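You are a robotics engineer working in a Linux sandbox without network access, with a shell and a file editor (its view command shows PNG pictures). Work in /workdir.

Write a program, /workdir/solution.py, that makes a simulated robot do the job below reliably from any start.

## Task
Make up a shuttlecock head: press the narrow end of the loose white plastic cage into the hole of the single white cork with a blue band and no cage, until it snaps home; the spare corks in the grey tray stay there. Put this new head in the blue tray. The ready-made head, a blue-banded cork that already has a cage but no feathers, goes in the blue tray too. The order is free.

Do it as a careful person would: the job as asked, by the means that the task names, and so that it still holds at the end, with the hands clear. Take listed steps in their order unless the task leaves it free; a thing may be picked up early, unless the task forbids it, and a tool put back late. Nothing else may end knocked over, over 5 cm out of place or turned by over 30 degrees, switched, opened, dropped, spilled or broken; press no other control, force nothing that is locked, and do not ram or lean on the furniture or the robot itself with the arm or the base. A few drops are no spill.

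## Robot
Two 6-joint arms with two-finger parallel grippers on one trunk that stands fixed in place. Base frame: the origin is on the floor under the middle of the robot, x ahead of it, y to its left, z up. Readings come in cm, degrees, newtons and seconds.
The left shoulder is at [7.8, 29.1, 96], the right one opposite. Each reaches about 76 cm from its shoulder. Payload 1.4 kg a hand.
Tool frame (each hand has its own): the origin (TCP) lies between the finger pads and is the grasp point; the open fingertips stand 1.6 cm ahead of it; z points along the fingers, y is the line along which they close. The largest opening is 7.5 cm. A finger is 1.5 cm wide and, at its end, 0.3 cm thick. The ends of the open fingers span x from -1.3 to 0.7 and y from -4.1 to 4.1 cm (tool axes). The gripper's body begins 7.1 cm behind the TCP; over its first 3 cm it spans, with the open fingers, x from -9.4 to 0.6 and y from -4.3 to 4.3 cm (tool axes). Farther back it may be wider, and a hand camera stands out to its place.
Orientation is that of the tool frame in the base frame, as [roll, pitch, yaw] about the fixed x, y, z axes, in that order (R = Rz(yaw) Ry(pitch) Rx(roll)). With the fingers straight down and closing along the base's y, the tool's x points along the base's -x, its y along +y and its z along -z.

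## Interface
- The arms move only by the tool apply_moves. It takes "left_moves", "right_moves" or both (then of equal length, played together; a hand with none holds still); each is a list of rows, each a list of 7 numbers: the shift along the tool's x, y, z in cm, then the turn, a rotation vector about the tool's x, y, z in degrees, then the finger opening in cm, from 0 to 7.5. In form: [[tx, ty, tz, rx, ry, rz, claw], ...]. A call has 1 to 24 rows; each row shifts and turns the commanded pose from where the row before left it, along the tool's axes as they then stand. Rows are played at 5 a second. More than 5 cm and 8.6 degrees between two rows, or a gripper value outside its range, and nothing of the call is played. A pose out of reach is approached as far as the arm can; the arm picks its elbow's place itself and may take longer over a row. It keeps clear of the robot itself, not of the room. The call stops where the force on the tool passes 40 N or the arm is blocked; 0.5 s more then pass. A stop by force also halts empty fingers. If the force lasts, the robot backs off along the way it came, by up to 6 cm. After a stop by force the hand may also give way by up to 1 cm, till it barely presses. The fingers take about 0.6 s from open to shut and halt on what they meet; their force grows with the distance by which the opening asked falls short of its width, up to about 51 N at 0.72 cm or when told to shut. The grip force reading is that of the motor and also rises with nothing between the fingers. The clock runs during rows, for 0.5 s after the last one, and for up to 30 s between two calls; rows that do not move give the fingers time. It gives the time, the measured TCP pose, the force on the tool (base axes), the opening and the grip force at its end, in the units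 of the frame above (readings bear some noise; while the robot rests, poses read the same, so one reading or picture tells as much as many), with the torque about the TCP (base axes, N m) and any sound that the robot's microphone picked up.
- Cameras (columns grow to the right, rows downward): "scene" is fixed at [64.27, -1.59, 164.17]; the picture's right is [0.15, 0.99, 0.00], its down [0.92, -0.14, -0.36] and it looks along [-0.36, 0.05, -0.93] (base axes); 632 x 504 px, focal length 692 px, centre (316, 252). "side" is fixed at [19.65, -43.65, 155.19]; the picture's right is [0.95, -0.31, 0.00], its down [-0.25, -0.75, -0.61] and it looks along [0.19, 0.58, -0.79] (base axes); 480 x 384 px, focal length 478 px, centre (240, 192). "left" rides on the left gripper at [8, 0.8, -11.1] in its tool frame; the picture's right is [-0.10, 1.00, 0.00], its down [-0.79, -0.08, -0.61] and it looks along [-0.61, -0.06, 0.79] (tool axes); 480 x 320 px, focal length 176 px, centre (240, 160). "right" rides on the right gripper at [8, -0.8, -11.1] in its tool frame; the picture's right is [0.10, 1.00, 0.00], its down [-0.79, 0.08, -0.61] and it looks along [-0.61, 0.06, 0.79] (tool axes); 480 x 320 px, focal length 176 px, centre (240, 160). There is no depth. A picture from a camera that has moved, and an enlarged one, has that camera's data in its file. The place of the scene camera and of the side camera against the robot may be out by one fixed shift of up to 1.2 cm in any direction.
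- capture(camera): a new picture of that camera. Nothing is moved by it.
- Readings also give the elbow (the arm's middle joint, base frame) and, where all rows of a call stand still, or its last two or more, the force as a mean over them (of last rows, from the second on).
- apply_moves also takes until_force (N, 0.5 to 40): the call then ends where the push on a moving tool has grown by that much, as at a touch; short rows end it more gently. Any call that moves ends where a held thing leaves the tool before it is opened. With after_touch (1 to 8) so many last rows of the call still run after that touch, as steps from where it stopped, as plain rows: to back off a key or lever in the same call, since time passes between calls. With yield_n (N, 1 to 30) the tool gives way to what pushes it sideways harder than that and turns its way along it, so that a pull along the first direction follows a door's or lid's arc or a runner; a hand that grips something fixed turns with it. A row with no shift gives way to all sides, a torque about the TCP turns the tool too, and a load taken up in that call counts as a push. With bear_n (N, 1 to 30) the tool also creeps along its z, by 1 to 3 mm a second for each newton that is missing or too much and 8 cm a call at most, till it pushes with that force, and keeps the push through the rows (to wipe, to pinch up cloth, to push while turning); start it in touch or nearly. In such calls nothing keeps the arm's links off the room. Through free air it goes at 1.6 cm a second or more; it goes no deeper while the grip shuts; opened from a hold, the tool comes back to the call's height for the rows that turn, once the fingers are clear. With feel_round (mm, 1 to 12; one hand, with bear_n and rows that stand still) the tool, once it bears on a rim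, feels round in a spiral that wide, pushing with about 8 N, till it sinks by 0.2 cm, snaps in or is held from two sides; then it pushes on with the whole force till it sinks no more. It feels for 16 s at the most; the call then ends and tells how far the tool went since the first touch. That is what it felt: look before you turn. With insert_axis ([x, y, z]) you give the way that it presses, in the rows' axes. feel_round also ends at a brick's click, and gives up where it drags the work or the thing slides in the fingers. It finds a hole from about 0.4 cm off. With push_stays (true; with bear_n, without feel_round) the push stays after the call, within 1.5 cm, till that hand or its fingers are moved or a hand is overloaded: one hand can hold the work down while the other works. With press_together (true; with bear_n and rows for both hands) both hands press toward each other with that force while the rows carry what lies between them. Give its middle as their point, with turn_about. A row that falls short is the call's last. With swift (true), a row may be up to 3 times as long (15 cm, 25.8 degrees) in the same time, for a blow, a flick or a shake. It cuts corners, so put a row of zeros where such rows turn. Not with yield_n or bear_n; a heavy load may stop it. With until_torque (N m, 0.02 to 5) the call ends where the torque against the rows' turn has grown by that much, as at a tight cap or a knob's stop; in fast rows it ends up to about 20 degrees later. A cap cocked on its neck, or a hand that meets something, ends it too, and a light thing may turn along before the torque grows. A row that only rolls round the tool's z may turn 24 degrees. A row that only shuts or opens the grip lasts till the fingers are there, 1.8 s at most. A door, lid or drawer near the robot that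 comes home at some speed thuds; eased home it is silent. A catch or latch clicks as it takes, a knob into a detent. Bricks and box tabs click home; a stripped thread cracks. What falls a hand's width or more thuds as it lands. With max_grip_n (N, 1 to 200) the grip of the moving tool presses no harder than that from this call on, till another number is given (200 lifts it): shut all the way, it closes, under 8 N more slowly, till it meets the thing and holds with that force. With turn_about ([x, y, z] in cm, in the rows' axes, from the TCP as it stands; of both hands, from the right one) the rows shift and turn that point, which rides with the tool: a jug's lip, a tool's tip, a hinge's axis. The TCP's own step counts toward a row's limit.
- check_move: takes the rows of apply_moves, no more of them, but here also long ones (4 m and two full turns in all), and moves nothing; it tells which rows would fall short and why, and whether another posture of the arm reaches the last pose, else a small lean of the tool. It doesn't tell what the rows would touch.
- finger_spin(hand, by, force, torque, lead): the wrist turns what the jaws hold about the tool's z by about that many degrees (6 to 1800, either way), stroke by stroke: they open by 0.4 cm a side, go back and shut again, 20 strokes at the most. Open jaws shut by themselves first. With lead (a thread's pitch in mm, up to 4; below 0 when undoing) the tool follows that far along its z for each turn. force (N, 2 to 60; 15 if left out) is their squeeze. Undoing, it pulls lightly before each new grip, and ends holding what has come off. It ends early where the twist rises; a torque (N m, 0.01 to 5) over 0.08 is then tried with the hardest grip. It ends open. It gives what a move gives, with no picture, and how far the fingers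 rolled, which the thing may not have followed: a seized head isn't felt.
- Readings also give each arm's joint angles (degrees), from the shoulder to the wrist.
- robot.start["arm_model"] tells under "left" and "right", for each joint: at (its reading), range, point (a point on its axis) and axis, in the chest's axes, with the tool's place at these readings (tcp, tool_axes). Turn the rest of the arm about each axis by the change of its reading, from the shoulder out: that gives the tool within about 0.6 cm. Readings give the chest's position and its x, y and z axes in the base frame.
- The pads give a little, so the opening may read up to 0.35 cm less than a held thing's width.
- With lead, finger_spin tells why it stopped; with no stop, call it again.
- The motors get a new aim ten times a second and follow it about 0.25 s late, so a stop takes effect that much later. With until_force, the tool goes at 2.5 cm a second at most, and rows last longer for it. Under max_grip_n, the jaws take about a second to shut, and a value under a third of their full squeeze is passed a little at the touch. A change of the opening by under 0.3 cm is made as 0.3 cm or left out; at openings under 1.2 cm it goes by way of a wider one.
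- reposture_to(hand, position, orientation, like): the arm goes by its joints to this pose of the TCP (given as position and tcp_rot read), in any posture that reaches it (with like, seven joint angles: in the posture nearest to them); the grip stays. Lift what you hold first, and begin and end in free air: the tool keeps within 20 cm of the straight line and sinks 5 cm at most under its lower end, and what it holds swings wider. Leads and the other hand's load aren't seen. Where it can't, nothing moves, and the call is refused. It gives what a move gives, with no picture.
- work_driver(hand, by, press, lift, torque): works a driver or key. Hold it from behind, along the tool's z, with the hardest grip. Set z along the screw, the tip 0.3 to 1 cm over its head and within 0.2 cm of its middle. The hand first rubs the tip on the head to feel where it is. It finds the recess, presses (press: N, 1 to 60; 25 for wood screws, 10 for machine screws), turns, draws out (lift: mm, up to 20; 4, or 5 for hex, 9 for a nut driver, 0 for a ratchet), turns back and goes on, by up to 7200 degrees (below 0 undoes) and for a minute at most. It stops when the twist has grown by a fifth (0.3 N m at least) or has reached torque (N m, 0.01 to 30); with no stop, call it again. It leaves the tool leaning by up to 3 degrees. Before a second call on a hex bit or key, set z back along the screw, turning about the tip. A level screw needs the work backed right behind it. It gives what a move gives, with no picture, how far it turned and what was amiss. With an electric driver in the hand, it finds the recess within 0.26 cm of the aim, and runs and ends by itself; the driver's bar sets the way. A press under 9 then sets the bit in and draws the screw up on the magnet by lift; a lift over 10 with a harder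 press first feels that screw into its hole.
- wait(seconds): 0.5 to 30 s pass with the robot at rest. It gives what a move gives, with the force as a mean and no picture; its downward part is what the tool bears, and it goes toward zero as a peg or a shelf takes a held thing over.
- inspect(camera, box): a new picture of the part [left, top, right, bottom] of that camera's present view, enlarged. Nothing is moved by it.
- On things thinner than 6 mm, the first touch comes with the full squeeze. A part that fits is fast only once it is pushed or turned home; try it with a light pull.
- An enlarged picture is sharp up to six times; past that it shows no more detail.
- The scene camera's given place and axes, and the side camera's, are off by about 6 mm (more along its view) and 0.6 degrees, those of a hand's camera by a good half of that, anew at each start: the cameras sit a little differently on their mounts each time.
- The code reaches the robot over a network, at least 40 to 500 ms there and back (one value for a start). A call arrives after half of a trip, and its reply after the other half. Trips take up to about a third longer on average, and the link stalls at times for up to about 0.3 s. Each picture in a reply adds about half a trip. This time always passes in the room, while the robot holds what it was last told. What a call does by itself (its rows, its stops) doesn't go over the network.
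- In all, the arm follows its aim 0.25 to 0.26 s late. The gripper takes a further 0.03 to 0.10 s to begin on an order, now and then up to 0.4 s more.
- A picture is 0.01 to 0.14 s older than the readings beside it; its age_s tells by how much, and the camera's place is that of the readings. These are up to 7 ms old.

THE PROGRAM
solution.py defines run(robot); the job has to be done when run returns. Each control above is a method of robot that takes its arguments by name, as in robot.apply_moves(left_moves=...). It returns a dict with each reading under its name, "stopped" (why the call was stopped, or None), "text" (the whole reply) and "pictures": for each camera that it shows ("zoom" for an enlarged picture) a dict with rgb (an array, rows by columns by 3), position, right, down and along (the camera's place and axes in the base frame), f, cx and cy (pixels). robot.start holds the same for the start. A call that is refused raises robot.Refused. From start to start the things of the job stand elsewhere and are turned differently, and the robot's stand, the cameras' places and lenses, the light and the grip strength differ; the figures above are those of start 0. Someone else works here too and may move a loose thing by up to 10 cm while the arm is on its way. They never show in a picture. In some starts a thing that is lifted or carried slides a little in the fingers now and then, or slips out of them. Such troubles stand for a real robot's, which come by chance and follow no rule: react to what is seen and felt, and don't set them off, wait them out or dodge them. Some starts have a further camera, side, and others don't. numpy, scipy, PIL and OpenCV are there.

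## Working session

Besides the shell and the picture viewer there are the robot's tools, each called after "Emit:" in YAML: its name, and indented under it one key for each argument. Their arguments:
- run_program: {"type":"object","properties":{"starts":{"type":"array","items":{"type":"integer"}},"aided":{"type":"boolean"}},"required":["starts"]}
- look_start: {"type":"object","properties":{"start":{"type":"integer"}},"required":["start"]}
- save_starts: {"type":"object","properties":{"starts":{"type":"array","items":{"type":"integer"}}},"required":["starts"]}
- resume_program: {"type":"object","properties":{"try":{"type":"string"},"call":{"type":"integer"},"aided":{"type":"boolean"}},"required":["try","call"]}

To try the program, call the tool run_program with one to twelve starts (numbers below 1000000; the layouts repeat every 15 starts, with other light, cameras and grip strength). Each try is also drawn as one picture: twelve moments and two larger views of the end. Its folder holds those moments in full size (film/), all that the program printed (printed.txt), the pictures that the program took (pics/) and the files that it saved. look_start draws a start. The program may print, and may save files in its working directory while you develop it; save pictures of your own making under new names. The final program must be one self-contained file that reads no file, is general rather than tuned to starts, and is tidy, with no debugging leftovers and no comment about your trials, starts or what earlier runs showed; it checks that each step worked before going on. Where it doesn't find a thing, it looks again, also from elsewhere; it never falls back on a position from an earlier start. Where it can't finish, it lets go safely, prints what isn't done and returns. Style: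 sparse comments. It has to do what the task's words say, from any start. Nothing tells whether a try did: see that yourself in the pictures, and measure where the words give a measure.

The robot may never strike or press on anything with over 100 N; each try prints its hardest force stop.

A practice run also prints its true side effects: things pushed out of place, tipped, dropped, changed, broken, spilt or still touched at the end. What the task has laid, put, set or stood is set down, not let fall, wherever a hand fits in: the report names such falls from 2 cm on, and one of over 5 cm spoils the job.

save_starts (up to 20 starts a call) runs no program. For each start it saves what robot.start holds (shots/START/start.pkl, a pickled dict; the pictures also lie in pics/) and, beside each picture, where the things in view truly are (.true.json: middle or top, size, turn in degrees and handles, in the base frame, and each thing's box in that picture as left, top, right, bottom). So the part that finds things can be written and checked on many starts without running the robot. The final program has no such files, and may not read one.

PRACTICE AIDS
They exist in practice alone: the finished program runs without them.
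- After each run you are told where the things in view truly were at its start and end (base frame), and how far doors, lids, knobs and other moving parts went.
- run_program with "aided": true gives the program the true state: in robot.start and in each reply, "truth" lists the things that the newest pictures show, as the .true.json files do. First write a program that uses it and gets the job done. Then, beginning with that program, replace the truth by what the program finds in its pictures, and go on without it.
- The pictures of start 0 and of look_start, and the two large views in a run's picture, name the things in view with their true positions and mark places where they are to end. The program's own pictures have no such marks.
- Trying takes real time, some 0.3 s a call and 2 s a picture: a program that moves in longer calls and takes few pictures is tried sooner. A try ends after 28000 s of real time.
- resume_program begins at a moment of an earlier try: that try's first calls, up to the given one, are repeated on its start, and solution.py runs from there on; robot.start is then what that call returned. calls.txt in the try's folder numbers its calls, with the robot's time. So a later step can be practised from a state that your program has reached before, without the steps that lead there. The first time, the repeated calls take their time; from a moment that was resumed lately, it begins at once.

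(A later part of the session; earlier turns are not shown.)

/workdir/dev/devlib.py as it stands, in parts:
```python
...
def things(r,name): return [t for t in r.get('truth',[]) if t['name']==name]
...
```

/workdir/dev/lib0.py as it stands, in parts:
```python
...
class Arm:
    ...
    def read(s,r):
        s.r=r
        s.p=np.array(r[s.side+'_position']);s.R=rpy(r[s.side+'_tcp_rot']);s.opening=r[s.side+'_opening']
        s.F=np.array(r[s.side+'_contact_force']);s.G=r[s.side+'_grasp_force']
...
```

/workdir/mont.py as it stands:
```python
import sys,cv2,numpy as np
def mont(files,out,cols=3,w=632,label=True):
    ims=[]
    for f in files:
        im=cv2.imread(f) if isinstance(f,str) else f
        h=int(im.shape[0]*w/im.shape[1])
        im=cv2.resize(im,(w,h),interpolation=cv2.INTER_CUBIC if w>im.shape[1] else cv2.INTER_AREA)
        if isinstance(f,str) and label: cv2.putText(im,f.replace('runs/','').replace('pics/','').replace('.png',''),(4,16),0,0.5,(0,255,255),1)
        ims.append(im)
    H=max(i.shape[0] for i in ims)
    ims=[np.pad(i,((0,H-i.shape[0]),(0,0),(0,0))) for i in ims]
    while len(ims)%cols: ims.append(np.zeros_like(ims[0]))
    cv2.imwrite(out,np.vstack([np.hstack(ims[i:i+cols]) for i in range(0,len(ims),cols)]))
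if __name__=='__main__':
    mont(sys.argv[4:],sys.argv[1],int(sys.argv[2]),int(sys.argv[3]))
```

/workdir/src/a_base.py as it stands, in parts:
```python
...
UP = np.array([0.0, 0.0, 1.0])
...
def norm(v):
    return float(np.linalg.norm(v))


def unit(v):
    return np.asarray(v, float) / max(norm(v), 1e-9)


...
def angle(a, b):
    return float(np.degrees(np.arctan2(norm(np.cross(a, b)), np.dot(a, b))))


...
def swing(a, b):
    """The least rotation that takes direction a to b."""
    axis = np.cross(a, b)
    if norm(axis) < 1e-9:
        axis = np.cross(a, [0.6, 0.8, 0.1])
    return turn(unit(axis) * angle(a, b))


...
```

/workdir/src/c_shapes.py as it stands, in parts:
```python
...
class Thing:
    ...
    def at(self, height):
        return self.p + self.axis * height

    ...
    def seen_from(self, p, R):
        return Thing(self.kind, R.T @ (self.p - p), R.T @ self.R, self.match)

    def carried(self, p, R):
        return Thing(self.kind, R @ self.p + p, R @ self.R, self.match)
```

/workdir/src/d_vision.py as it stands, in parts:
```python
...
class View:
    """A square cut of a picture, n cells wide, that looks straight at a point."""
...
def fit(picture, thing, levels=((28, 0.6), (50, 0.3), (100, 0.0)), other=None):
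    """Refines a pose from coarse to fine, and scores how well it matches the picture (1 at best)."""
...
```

View /workdir/v/a.png

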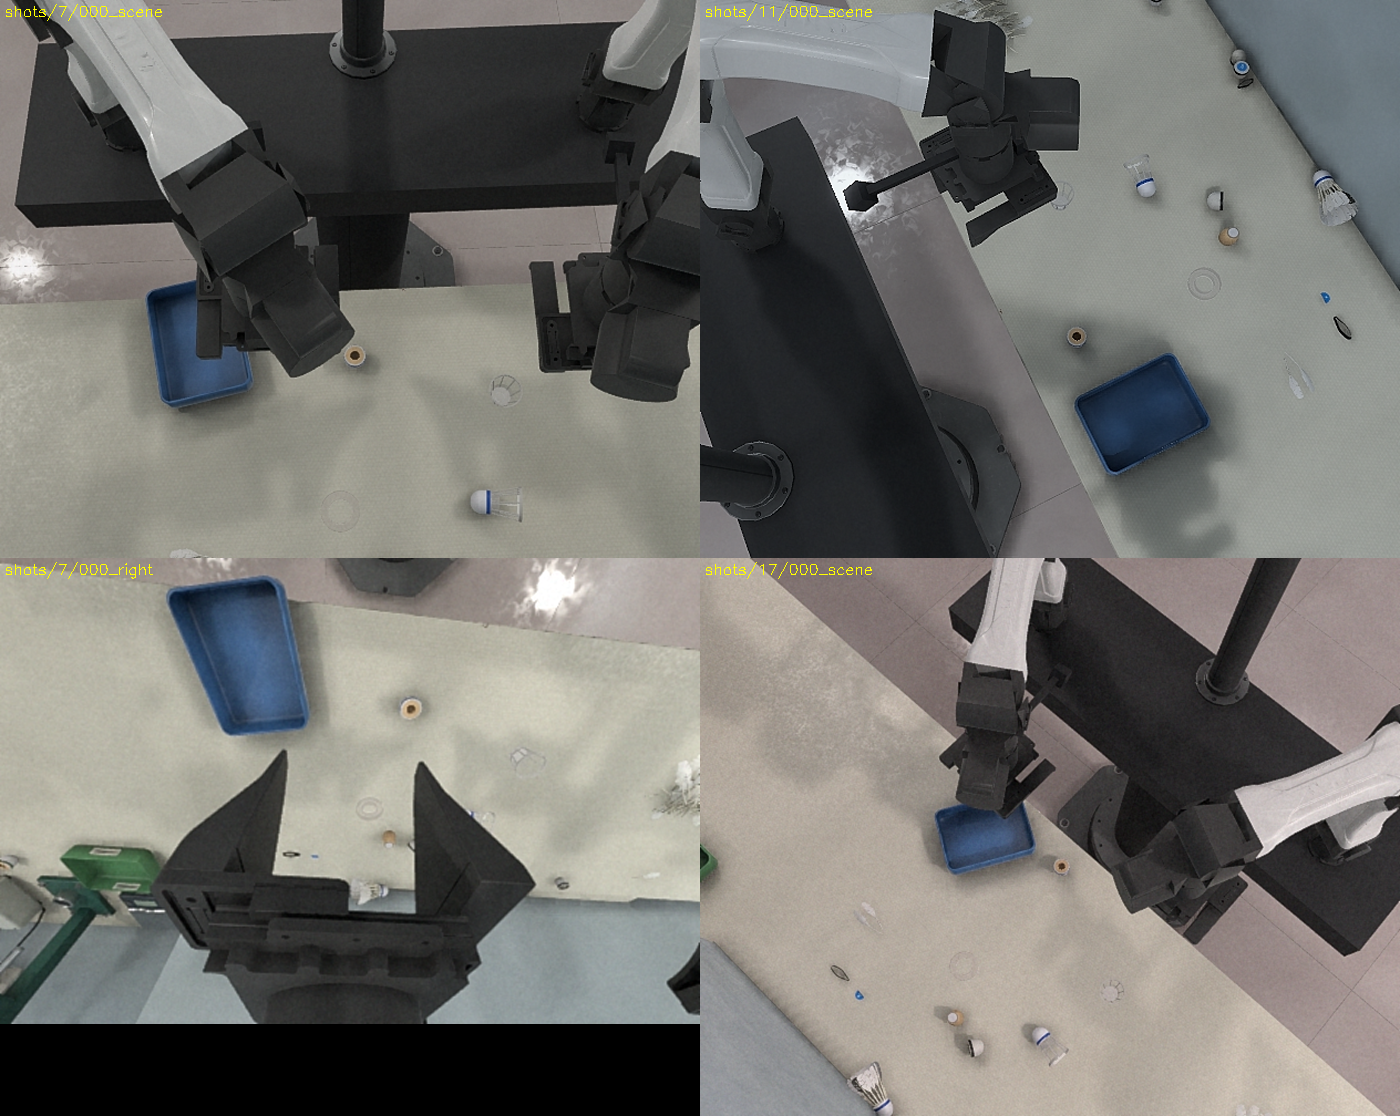

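```bash
cd /workdir; cat > t8.py <<'E'
for f in('src/a_base.py','src/b_arm.py','src/c_shapes.py','src/d_vision.py','dev/devlib.py'):exec(open(f).read())
import sys
S=[]
for s in (0,4,8,13):
    D=pickle.load(open(f'runs/011_start{s}/data.pkl','rb'));hand=None
    for d in D:
        if d['tag'] in('hover','pre','gripped'):continue
        if d['tag']=='lifted':
            cage=fit(d['z'],Thing('cage',d['X']-1.48*UP,np.eye(3)));hand=cage.seen_from(d['p'],d['R']);continue
        cage=fit(d['z'],hand.carried(d['p'],d['R']));hand=cage.seen_from(d['p'],d['R'])
        tk=things(d,'blue-banded cork')[0];tc=min(things(d,'stalk frame'),key=lambda t:norm(t['centre']-d['p']))
        if tc['tilt']>30:continue
        rel=np.array(tk['centre'])-tc['centre']
        cork=fit(d['z'],Thing('cork',cage.at(1.48)+rel+1.15*UP,np.eye(3)),other=cage)
        est=cork.at(-1.15)-cage.at(1.48)
        S.append(dict(s=s,tag=d['tag'],z=d['z'],cage=cage,cork=cork,tk=tk,tc=tc,rel=rel))
        ray=unit(cork.p-d['z']['position'])
        V=swing(cage.axis,UP) if tc['tilt']<=1 else np.eye(3)
        print(s,d['tag'],f"m {cage.match:.2f} {cork.match:.2f} rel{rel} err{V@est-rel} along {(V@est-rel)@ray:.2f} tilts {tc['tilt']} {tk['tilt']} between {angle(cage.axis,cork.axis):.1f}",'axis in hand',hand.axis,'ring',hand.at(3.3),'corkaxis',d['R'].T@cork.axis)
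pickle.dump([{**x,'cage':vars(x['cage']),'cork':vars(x['cork'])} for x in S],open('v/S.pkl','wb'))
E
time python3 t8.py | cut -c1-220
```

```text
0 servo m 0.90 0.99 rel[-0.6 -0.1 -6.5] err[ 0.01 -0.    0.06] along -0.04 tilts 0 0 between 1.0 axis in hand [-0.23 -0.01 -0.97] ring [-0.18 -0.03 -0.1 ] corkaxis [-0.24 -0.01 -0.97]
0 servo m 0.93 0.96 rel[-0.3 -0.2 -4.5] err[0.03 0.03 0.04] along -0.02 tilts 1 0 between 0.3 axis in hand [-0.22 -0.01 -0.97] ring [-0.21 -0.04  0.01] corkaxis [-0.23 -0.01 -0.97]
0 servo m 0.91 0.93 rel[ 0.  -0.1 -3.8] err[ 0.04 -0.03  0.07] along -0.02 tilts 1 0 between 0.2 axis in hand [-0.22 -0.01 -0.97] ring [-0.24  0.    0.  ] corkaxis [-0.22 -0.01 -0.98]
0 servo m 0.91 0.93 rel[ 0.1  0.  -3.7] err[-0.01 -0.03  0.05] along -0.04 tilts 1 0 between 0.3 axis in hand [-0.22 -0.01 -0.97] ring [-0.23 -0.02 -0.01] corkaxis [-0.22 -0.01 -0.98]
0 servo m 0.91 0.93 rel[ 0.1  0.  -3.7] err[-0.   -0.03  0.04] along -0.03 tilts 1 0 between 0.4 axis in hand [-0.23 -0.01 -0.97] ring [-0.23 -0.03 -0.01] corkaxis [-0.22 -0.01 -0.98]
0 servo m 0.91 0.93 rel[ 0.1  0.  -3.7] err[-0.01 -0.02  0.05] along -0.04 tilts 1 0 between 0.3 axis in hand [-0.22 -0.01 -0.97] ring [-0.24 -0.03  0.  ] corkaxis [-0.22 -0.01 -0.98]
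0 servo m 0.91 0.94 rel[ 0.   0.  -3.8] err[-0.02  0.03  0.09] along -0.09 tilts 1 0 between 0.5 axis in hand [-0.22 -0.01 -0.97] ring [-0.22 -0.02 -0.01] corkaxis [-0.22 -0.01 -0.98]
0 down m 0.91 0.94 rel[ 0.   0.  -3.8] err[-0.05  0.04  0.15] along -0.16 tilts 1 0 between 0.5 axis in hand [-0.23 -0.01 -0.97] ring [-0.26 -0.02  0.02] corkaxis [-0.22 -0.01 -0.98]
0 down m 0.91 0.93 rel[-0.1  0.  -3.5] err[ 0.05  0.05 -0.  ] along 0.02 tilts 1 0 between 0.3 axis in hand [-0.23 -0.01 -0.97] ring [-0.23 -0.04 -0.02] corkaxis [-0.22 -0.01 -0.98]
0 down m 0.91 0.94 rel[-0.3  0.1 -3.5] err[-0.04  0.07  0.03] along -0.07 tilts 0 0 between 0.4 axis in hand [-0.22 -0.01 -0.97] ring [-0.22 -0.02 -0.03] corkaxis [-0.23 -0.01 -0.97]
0 down m 0.92 0.93 rel[-0.3  0.1 -3.1] err[-0.12  0.09  0.  ] along -0.10 tilts 1 10 between 11.1 axis in hand [-0.21 -0.01 -0.98] ring [-0.23 -0.03 -0.01] corkaxis [-0.4  -0.   -0.92]
0 down m 0.92 -0.16 rel[-0.3  0.2 -3. ] err[-1.42  0.9   1.29] along -2.07 tilts 2 15 between 17.4 axis in hand [-0.21 -0.01 -0.98] ring [-0.22 -0.06 -0.05] corkaxis [-0.48 -0.1  -0.87]
0 down m 0.92 -0.13 rel[-0.2  0.3 -3. ] err[-0.38  0.15  0.63] along -0.74 tilts 2 14 between 8.3 axis in hand [-0.21 -0.01 -0.98] ring [-0.2  -0.03 -0.03] corkaxis [-0.07 -0.03 -1.  ]
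0 down m 0.93 -0.17 rel[-0.2  0.3 -3. ] err[-1.44  0.81  1.22] along -2.01 tilts 3 14 between 17.9 axis in hand [-0.21 -0.01 -0.98] ring [-0.2   0.05 -0.03] corkaxis [-0.48 -0.11 -0.87]
0 down m 0.93 -0.15 rel[-0.1  0.3 -3. ] err[-0.43  0.13  0.63] along -0.76 tilts 3 13 between 8.4 axis in hand [-0.21 -0.01 -0.98] ring [-0.23 -0.03 -0.03] corkaxis [-0.07 -0.03 -1.  ]
0 unloaded m 0.91 0.85 rel[-0.4  0.  -2.6] err[ 0.23 -0.01 -0.09] along 0.21 tilts 7 7 between 1.3 axis in hand [-0.4   0.02 -0.92] ring [-0.19  0.02 -0.25] corkaxis [-0.38  0.03 -0.93]
0 up m 0.94 -0.20 rel[-0.6  0.1 -2.6] err[-1.03  0.67  0.68] along -1.28 tilts 12 12 between 7.0 axis in hand [-0.39  0.02 -0.92] ring [-0.23 -0.02 -0.19] corkaxis [-0.5   0.01 -0.87]
4 servo m 0.84 0.99 rel[-0.3  0.  -6.4] err[ 0.37 -0.37  0.04] along 0.34 tilts 3 0 between 3.3 axis in hand [-0.48 -0.06 -0.88] ring [-0.22 -0.4  -0.17] corkaxis [-0.48 -0.   -0.88]
4 servo m 0.87 0.99 rel[-0.3  0.1 -4.7] err[ 0.34 -0.37 -0.1 ] along 0.43 tilts 3 0 between 3.3 axis in hand [-0.47 -0.06 -0.88] ring [-0.18 -0.35 -0.16] corkaxis [-0.47 -0.01 -0.88]
4 servo m 0.80 0.96 rel[ 0.1 -0.1 -3.7] err[ 0.2  -0.18 -0.02] along 0.22 tilts 3 0 between 2.9 axis in hand [-0.46 -0.06 -0.89] ring [-0.23 -0.39 -0.14] corkaxis [-0.45 -0.01 -0.89]
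4 servo m 0.79 0.95 rel[ 0.1  0.  -3.7] err[ 0.2  -0.22 -0.02] along 0.24 tilts 3 0 between 2.9 axis in hand [-0.46 -0.05 -0.89] ring [-0.27 -0.42 -0.13] corkaxis [-0.46 -0.   -0.89]
4 servo m 0.80 0.96 rel[ 0.   0.  -3.8] err[ 0.23 -0.2  -0.02] along 0.25 tilts 3 0 between 2.8 axis in hand [-0.46 -0.05 -0.89] ring [-0.27 -0.4  -0.15] corkaxis [-0.46 -0.   -0.89]
4 down m 0.80 0.96 rel[ 0.   0.  -3.8] err[ 0.23 -0.2   0.  ] along 0.24 tilts 3 0 between 2.8 axis in hand [-0.46 -0.05 -0.89] ring [-0.24 -0.39 -0.13] corkaxis [-0.46 -0.01 -0.89]
4 down m 0.81 0.96 rel[-0.1  0.1 -3.7] err[ 0.18 -0.26 -0.03] along 0.24 tilts 3 0 between 2.9 axis in hand [-0.46 -0.05 -0.89] ring [-0.27 -0.39 -0.11] corkaxis [-0.46 -0.   -0.89]
4 down m 0.80 0.93 rel[ 0.   0.  -3.1] err[ 0.21 -0.17 -0.15] along 0.30 tilts 3 0 between 3.0 axis in hand [-0.46 -0.05 -0.89] ring [-0.24 -0.38 -0.1 ] corkaxis [-0.46 -0.   -0.89]
4 down m 0.81 0.94 rel[-0.1  0.  -3.1] err[ 0.14 -0.13 -0.08] along 0.20 tilts 3 4 between 7.1 axis in hand [-0.46 -0.05 -0.89] ring [-0.27 -0.37 -0.1 ] corkaxis [-0.52  0.05 -0.85]
4 down m 0.81 0.85 rel[-0.1  0.2 -2.7] err[ 0.2  -0.23 -0.13] along 0.31 tilts 4 4 between 0.9 axis in hand [-0.51 -0.05 -0.86] ring [-0.28 -0.41 -0.21] corkaxis [-0.5  -0.04 -0.86]
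8 servo m 0.97 0.98 rel[-0.7 -0.3 -5.9] err[0.06 0.05 0.12] along -0.11 tilts 0 0 between 1.9 axis in hand [-0.08  0.01 -1.  ] ring [-0.1   0.07  0.14] corkaxis [-0.1  -0.02 -0.99]
8 servo m 0.95 0.96 rel[-0.4  0.1 -4.8] err[-0.02  0.13  0.14] along -0.18 tilts 0 0 between 2.1 axis in hand [-0.07  0.01 -1.  ] ring [-0.11  0.06  0.12] corkaxis [-0.1  -0.02 -0.99]
8 servo m 0.91 0.92 rel[ 0.  0. -4.] err[0.03 0.03 0.03] along -0.03 tilts 0 0 between 2.1 axis in hand [-0.07  0.01 -1.  ] ring [-0.11  0.08  0.12] corkaxis [-0.1  -0.01 -0.99]
8 down m 0.90 0.90 rel[ 0.   0.  -3.6] err[-0.01  0.12 -0.07] along 0.00 tilts 0 0 between 2.3 axis in hand [-0.07  0.01 -1.  ] ring [-0.11  0.08  0.16] corkaxis [-0.1  -0.02 -0.99]
8 down m 0.90 0.88 rel[ 0.   0.  -3.3] err[-0.02  0.14 -0.06] along -0.02 tilts 0 0 between 2.5 axis in hand [-0.07  0.01 -1.  ] ring [-0.09  0.06  0.18] corkaxis [-0.1  -0.02 -0.99]
8 down m 0.87 0.85 rel[-0.1  0.1 -3. ] err[ 0.02  0.09 -0.09] along 0.04 tilts 0 1 between 3.7 axis in hand [-0.06  0.01 -1.  ] ring [-0.15  0.05  0.18] corkaxis [-0.12 -0.01 -0.99]
8 down m 0.95 0.76 rel[ 0.   0.1 -2.7] err[ 0.05 -0.09 -0.15] along 0.18 tilts 0 1 between 1.3 axis in hand [-0.09  0.   -1.  ] ring [-0.05  0.09  0.04] corkaxis [-0.11 -0.01 -0.99]
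8 unloaded m 0.94 0.77 rel[ 0.   0.  -2.6] err[ 0.04 -0.   -0.07] along 0.07 tilts 0 0 between 0.7 axis in hand [-0.08  0.01 -1.  ] ring [-0.07  0.04  0.11] corkaxis [-0.09 -0.   -1.  ]
8 up m 0.94 0.77 rel[ 0.   0.  -2.7] err[ 0.04 -0.02 -0.02] along 0.04 tilts 1 1 between 0.6 axis in hand [-0.08  0.   -1.  ] ring [-0.05  0.05  0.04] corkaxis [-0.09  0.   -1.  ]
13 servo m 0.83 0.97 rel[-0.4 -1.1 -6.1] err[ 0.34 -0.21  0.13] along 0.09 tilts 8 0 between 9.1 axis in hand [ 0.05 -0.03 -1.  ] ring [ 0.52 -0.06 -0.02] corkaxis [-0.1   0.02 -1.  ]
13 servo m 0.83 0.94 rel[-0.1 -0.4 -4.7] err[ 0.22 -0.16  0.11] along 0.06 tilts 7 0 between 9.2 axis in hand [ 0.06 -0.03 -1.  ] ring [ 0.5  -0.04 -0.05] corkaxis [-0.09  0.02 -1.  ]
13 servo m 0.81 0.93 rel[-0.1 -0.1 -4.1] err[ 0.15 -0.13  0.13] along 0.00 tilts 7 0 between 9.5 axis in hand [ 0.06 -0.02 -1.  ] ring [ 0.5  -0.02 -0.02] corkaxis [-0.09  0.03 -1.  ]
13 servo m 0.79 0.93 rel[-0.1  0.1 -3.9] err[ 0.19 -0.14  0.1 ] along 0.04 tilts 8 0 between 9.2 axis in hand [ 0.06 -0.03 -1.  ] ring [ 0.5  -0.05 -0.03] corkaxis [-0.09  0.02 -1.  ]
13 servo m 0.78 0.91 rel[ 0.   0.  -3.7] err[ 0.17 -0.13  0.05] along 0.08 tilts 7 0 between 10.2 axis in hand [ 0.07 -0.02 -1.  ] ring [ 0.48 -0.02  0.02] corkaxis [-0.1   0.03 -0.99]
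13 down m 0.78 0.90 rel[ 0.   0.  -3.5] err[ 0.11 -0.08  0.  ] along 0.07 tilts 8 0 between 10.4 axis in hand [ 0.07 -0.03 -1.  ] ring [ 0.48 -0.01  0.04] corkaxis [-0.1   0.02 -0.99]
13 down m 0.78 0.88 rel[-0.1  0.  -3.2] err[ 0.14 -0.02  0.09] along -0.01 tilts 8 0 between 10.1 axis in hand [ 0.07 -0.03 -1.  ] ring [ 0.48 -0.01  0.09] corkaxis [-0.1   0.03 -0.99]
13 down m 0.78 0.87 rel[-0.1  0.  -3.1] err[ 0.1  -0.02  0.05] along 0.01 tilts 8 5 between 15.1 axis in hand [ 0.07 -0.03 -1.  ] ring [ 0.47 -0.06 -0.01] corkaxis [-0.18  0.07 -0.98]
13 down m 0.84 -0.16 rel[-0.2  0.2 -3. ] err[-0.93  0.8   0.79] along -1.35 tilts 9 16 between 36.6 axis in hand [ 0.06 -0.02 -1.  ] ring [ 0.54  0.   -0.07] corkaxis [-0.52  0.16 -0.84]
13 down m 0.82 -0.25 rel[-0.2  0.1 -3. ] err[-0.01  0.05  0.6 ] along -0.51 tilts 9 14 between 10.0 axis in hand [ 0.06 -0.02 -1.  ] ring [ 0.53 -0.04 -0.04] corkaxis [ 0.18  0.1  -0.98]
13 down m 0.83 -0.25 rel[-0.2  0.1 -3. ] err[0.07 0.01 0.55] along -0.42 tilts 9 13 between 10.0 axis in hand [ 0.06 -0.02 -1.  ] ring [ 0.51 -0.05 -0.06] corkaxis [ 0.17  0.1  -0.98]
13 down m 0.83 -0.23 rel[-0.2  0.  -3. ] err[0.14 0.09 0.54] along -0.42 tilts 10 13 between 9.4 axis in hand [ 0.05 -0.02 -1.  ] ring [ 0.54 -0.02 -0.07] corkaxis [ 0.16  0.09 -0.98]
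13 down m 0.82 -0.23 rel[ 0.1  0.1 -2.9] err[-0.11  0.09  0.79] along -0.72 tilts 10 9 between 7.5 axis in hand [ 0.04 -0.03 -1.  ] ring [ 0.59 -0.05 -0.1 ] corkaxis [ 0.14  0.06 -0.99]
13 unloaded m 0.82 0.76 rel[ 0.5 -0.2 -2.6] err[ 0.07 -0.06  0.14] along -0.05 tilts 11 11 between 1.4 axis in hand [ 0.08 -0.01 -1.  ] ring [ 0.54 -0.01 -0.1 ] corkaxis [ 0.06 -0.02 -1.  ]
13 up m 0.84 0.75 rel[ 0.3 -0.1 -2.6] err[ 0.19 -0.08  0.04] along 0.08 tilts 8 8 between 1.2 axis in hand [ 0.08 -0.02 -1.  ] ring [ 0.52 -0.03 -0.13] corkaxis [ 0.06 -0.02 -1.  ]
real	0m33.325s
user	1m0.969s
sys	0m3.491s
```

```bash
cd /workdir; for s in 13 4; do head -24 runs/011_start$s/printed.txt | sed -e 's/blue-b[^;]*;//' | cut -c1-170; done
```

```text
yaw -45.932875383336224 lean 3
[2.9] r p[ 29.98 -29.99  97.91] lag[-0.02  0.01 -0.09] rot[-0.5  0.2  0. ] F[4.5, 1.0, 2.1] o7.51 G0.1  
[5.8] l p[44.95 20.21 84.31] lag[-0.05  0.21  0.31] rot[ 0.28 -0.    0.54] F[1.1, -0.6, 1.1] o7.51 G0.0  
    truth:  stalk  [45.0, 20.0, 77.0] y-90.0 t0
cage [45.47 19.53 75.5 ] [-1.29 -4.37  0.63] 0.54 in tool: ring [-0.34 -0.27  4.99] axis [ 0.02 -0.04 -1.  ]
[8.0] l p[44.75 20.06 80.13] lag[-0.13  0.2  -0.47] rot[0.42 0.93 0.39] F[5.6, -1.3, -0.9] o5.99 G0.0  
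    truth:  stalk  [45.0, 20.0, 77.0] y-90.0 t0
cage [45.22 19.51 75.62] [-1.25 -4.48  0.51] 0.67 in tool: ring [-0.38 -0.23  0.7 ] axis [-0.03 -0.01 -1.  ]
[9.9] l p[44.85 19.87 79.64] lag[0.16 0.05 0.02] rot[0.06 0.16 0.22] F[3.7, -0.6, -1.0] o5.99 G0.1  
[10.8] l p[44.67 19.9  79.51] lag[ 0.09  0.11 -0.1 ] rot[0.17 0.49 0.16] F[3.8, -1.5, -1.2] o5.99 G0.0  
[11.7] l p[44.57 19.9  79.34] lag[-0.02  0.16 -0.35] rot[0.26 0.75 0.17] F[4.3, -0.7, -1.1] o5.99 G0.1  
[12.7] l p[44.56 19.83 79.32] lag[-0.12  0.15 -0.57] rot[0.28 0.8  0.19] F[5.0, -1.7, -0.9] o5.99 G0.1  
[13.6] l p[44.59 19.82 79.48] lag[-0.18  0.14 -0.62] rot[0.32 0.77 0.22] F[2.6, -0.4, -1.8] o5.99 G0.1  
[15.9] l p[44.56 19.84 79.54] lag[-0.21  0.16 -0.56] rot[0.32 0.77 0.22] F[2.25, -0.5, -0.37] o3.85 G54.0  
    truth:  stalk  [45.0, 20.0, 77.1] y-90.0 t0
cage [45.14 19.42 75.67] [-1.81 -4.85  0.88] 0.68 in tool: ring [-0.39 -0.03  0.08] axis [-0.04  0.   -1.  ]
[18.4] l p[44.55 19.87 84.37] lag[-0.22  0.19 -0.73] rot[0.32 0.91 0.2 ] F[1.1, -0.4, -2.5] o3.85 G53.7  
    truth:  stalk  [44.9, 20.0, 81.9] y-90.0 t0
cage [45.1  19.5  80.46] [-1.43 -4.46  0.84] 0.53 in tool: ring [-0.36 -0.02  0.11] axis [-0.05 -0.   -1.  ]
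[23.3] l p[33.69  0.99 84.86] lag[0.02 0.01 0.31] rot[-0.69 -0.05 -0.  ] F[-0.2, 2.4, -0.4] o3.82 G51.7  
    truth:  stalk  [34.2, 2.4, 82.2] y-68.0 t8
[25.0] l p[33.37  0.23 83.41] lag[-0.02  0.02  0.5 ] rot[-0.55  0.08 -0.  ] F[-1.8, 2.5, 1.6] o3.82 G52.1  
    truth:  stalk  [33.9, 1.7, 80.8] y-68.0 t7
[26.6] l p[33.37 -0.09 82.78] lag[ 0.05 -0.02  0.54] rot[-0.62  0.02 -0.  ] F[0.6, -0.5, 1.7] o3.82 G51.7  
yaw -19.432765635178775 lean 27
[2.6] r p[ 30.05 -29.93  97.93] lag[ 0.05  0.07 -0.07] rot[-0.2  0.5 -0.1] F[3.4, 0.4, 2.0] o7.5 G0.1  
[6.5] l p[45.16 20.26 84.52] lag[0.16 0.26 0.52] rot[-0.13 -0.38  0.83] F[0.3, 0.8, 1.8] o7.5 G0.0  
    truth:  stalk  [45.0, 20.0, 77.0] y-90.0 t0
cage [44.58 18.9  76.21] [-3.07 -3.24  3.2 ] 0.73 in tool: ring [ 2.4  -1.35  3.79] axis [-0.4   0.03 -0.92]
[8.3] l p[44.28 19.55 81.63] lag[0.15 0.33 0.41] rot[ 0.35 -0.52 -0.13] F[0.9, 0.3, 1.7] o6.0 G0.0  
    truth:  stalk  [45.0, 20.0, 77.0] y-90.0 t0
cage [44.33 19.06 76.23] [-3.13 -2.65  2.94] 0.83 in tool: ring [ 0.85 -0.28  1.32] axis [-0.47  0.01 -0.88]
[9.7] l p[44.   19.62 80.51] lag[0.19 0.23 0.43] rot[ 0.35 -0.52 -0.13] F[0.6, -0.2, 2.1] o6.0 G0.0  
[10.5] l p[43.91 19.54 80.21] lag[0.24 0.32 0.43] rot[ 0.36 -0.81  0.03] F[0.3, 1.2, 1.9] o6.0 G0.1  
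[11.3] l p[43.73 19.39 79.99] lag[0.13 0.27 0.3 ] rot[ 0.43 -0.59  0.2 ] F[-1.3, 0.9, 1.8] o6.0 G0.1  
[13.6] l p[43.71 19.26 80.02] lag[0.11 0.14 0.33] rot[ 0.11 -0.48  0.2 ] F[-1.83, 0.88, 1.13] o3.77 G52.2  
    truth:  stalk  [44.8, 19.5, 77.0] y-89.0 t3
cage [44.12 18.78 76.29] [-0.42 -3.42  3.64] 0.99 in tool: ring [-0.33 -0.38  0.08] axis [-0.46 -0.05 -0.88]
[15.5] l p[43.34 19.35 84.1 ] lag[-0.26  0.23 -0.59] rot[0.4  0.69 0.14] F[-0.5, 0.2, -2.4] o3.77 G51.6  
    truth:  stalk  [44.4, 19.6, 81.0] y-89.0 t3
cage [42.63 19.26 80.96] [ 5.56 13.62  4.2 ] 1.52 in tool: ring [-0.58 -0.36 -0.33] axis [-0.7  -0.04 -0.71]
[19.3] l p[58.81 10.75 85.56] lag[0.01 0.13 0.52] rot[-0.4  -0.63 -0.26] F[-11.8, 4.5, -1.2] o3.77 G51.8  
    truth:  stalk  [59.9, 11.1, 82.5] y-90.0 t3
[20.9] l p[58.78 10.69 83.97] lag[0.19 0.07 0.78] rot[-0.37 -0.54 -0.26] F[-6.5, 3.5, 1.0] o3.77 G52.3  
    truth:  stalk  [59.9, 11.0, 80.8] y-90.0 t3
[22.0] l p[58.47 10.82 82.95] lag[0.09 0.13 0.43] rot[-0.24 -0.16 -0.26] F[2.3, -0.6, 1.1] o3.77 G52.0  
    truth:  stalk  [59.5, 11.2, 79.8] y-90.0 t3
[23.1] l p[58.44 10.81 82.91] lag[-0.01  0.19  0.35] rot[-0.21 -0.06 -0.16] F[-8.0, 3.1, 0.5] o3.77 G52.0  
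```

```bash
cd /workdir; cat > t9.py <<'E'
for f in('src/a_base.py','src/b_arm.py','src/c_shapes.py','src/d_vision.py','dev/devlib.py'):exec(open(f).read())
from mont import mont
def tips(picture,p,R,opening,ref=(0.7,0.0,1.6)):
    rays=[];ims=[]
    for side in(-1,1):
        tip=p+R@[ref[0],side*(opening/2+ref[1]),ref[2]]
        v=View(picture,tip,1.4,70)
        dark=((v.light<.55)&v.grey).astype(np.uint8)
        n,lab=cv2.connectedComponents(dark)
        body=lab==np.bincount(lab[-1][lab[-1]>0],minlength=1).argmax()
        rows=np.nonzero(body.any(1))[0]
        if body.mean()>.5 or rows[0]<3 or rows[0]>58:return None,[]
        top=rows[0];edge=np.mean([np.nonzero(r)[0][0 if side>0 else -1] for r in body[top+4:top+10]])
        rays.append((tip,unit(v.axes.T@[edge-34.5,top-34.5,v.f])))
        im=np.clip(v.light*180,0,255).astype(np.uint8);im=cv2.cvtColor(im,8);im[top,int(edge)]=(0,0,255);ims.append(im)
    A=np.vstack([np.eye(3)-np.outer(r,r) for _,r in rays]);b=np.concatenate([(np.eye(3)-np.outer(r,r))@(t-picture['position']) for t,r in rays])
    x=np.linalg.lstsq(A,b,rcond=None)[0]
    return np.r_[R.T@x,norm(A@x-b)],ims
IM=[]
for side in('left','right'):
    X=[]
    for i in range(20):
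        s=pickle.load(open(f'shots/{i}/start.pkl','rb'))
        R=Rotation.from_euler('xyz',s[side+'_tcp_rot'],degrees=True).as_matrix()
        x,ims=tips(s['pictures'][side],np.array(s[side+'_position']),R,s[side+'_opening']);IM+=ims
        if x is not None:X.append(x)
        if i in(0,4,8,13):print(side,i,x)
    X=np.array(X);print(side,len(X),'median',np.median(X,0),'sd',X.std(0));print(X.T)
mont(IM,'v/a.png',16,100)
for s in (0,4,8,13):
    D=pickle.load(open(f'runs/011_start{s}/data.pkl','rb'))
    for d,o in zip(D[:3],(7.5,6,3.8)):print(s,d['tag'],tips(d['pic'],d['p'],d['R'],o)[0],tips(d['z'],d['p'],d['R'],o)[0])
E
python3 t9.py
```

```text
left 0 [-0.11  0.01  0.26  0.02]
left 4 [-0.47  0.3   1.09  0.03]
left 8 [-0.14 -0.08  0.43  0.05]
left 13 [-0.09 -0.03  0.54  0.07]
left 20 median [-0.09 -0.    0.16  0.02] sd [0.31 0.21 0.43 0.02]
[[-0.11  0.51 -0.44  0.18 -0.47  0.03  0.37  0.36 -0.14 -0.3   0.12 -0.09  0.2  -0.09 -0.09 -0.06  0.25 -0.65 -0.26 -0.53]
 [ 0.01 -0.27 -0.31 -0.03  0.3  -0.02  0.   -0.01 -0.08 -0.32 -0.03  0.13  0.33 -0.03  0.27 -0.33  0.31  0.03  0.1   0.29]
 [ 0.26 -0.16  0.05 -0.21  1.09  0.96 -0.67  0.07  0.43  0.85  0.2   0.13  0.39  0.54  0.03 -0.12 -0.14  0.44 -0.08  0.62]
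 [ 0.02  0.05  0.06  0.02  0.03  0.03  0.02  0.01  0.05  0.07  0.03  0.02  0.01  0.07  0.01  0.02  0.02  0.02  0.01  0.04]]
right 0 None
right 4 [ 0.87  0.23 -0.76  0.11]
right 8 None
right 13 [ 0.35  0.23 -0.04  0.1 ]
right 18 median [ 0.29  0.02 -0.    0.05] sd [0.41 0.17 0.49 0.04]
[[ 0.25  0.49  0.22  0.87  0.28  0.83  0.05  0.06 -0.07  0.64  0.38  0.35  0.5   0.3  -0.1   0.01  1.28 -0.53]
 [-0.05  0.38 -0.18  0.23  0.    0.06 -0.12 -0.1  -0.09 -0.09  0.09  0.23 -0.11 -0.11  0.05  0.41  0.04  0.06]
 [-0.47  0.22 -0.24 -0.76  0.54 -0.57 -0.1  -0.64  0.41 -0.27  0.12 -0.04  0.47  0.03  0.26  0.47 -1.14  0.6 ]
 [ 0.01  0.02  0.08  0.11  0.09  0.    0.03  0.01  0.01  0.04  0.01  0.1   0.09  0.09  0.03  0.06  0.1   0.1 ]]
0 hover [-0.1  -0.05  0.21  0.  ] [ 0.18 -0.13 -0.28  0.05]
0 pre [-0.11 -0.02  0.26  0.02] [-0.12 -0.02  0.2   0.02]
0 gripped [-0.25 -0.06  0.47  0.05] [-0.19 -0.07  0.34  0.02]
4 hover [-0.46  0.34  1.07  0.03] None
4 pre [-0.44  0.36  1.08  0.01] [-0.4   0.38  0.98  0.04]
4 gripped [-0.5   0.31  1.15  0.  ] [-0.46  0.31  1.04  0.03]
8 hover [-0.1  -0.1   0.38  0.05] [-0.08 -0.09  0.23  0.08]
8 pre [-0.12 -0.1   0.49  0.05] [-0.11 -0.09  0.32  0.05]
8 gripped [-0.37 -0.12  0.9   0.04] [-0.29 -0.11  0.66  0.02]
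13 hover [-0.1  -0.    0.55  0.07] [-0.07  0.02  0.39  0.04]
13 pre [-0.19 -0.02  0.67  0.04] [-0.13 -0.02  0.49  0.04]
13 gripped [-0.37 -0.03  1.04  0.04] [-0.3  -0.02  0.78  0.04]
```

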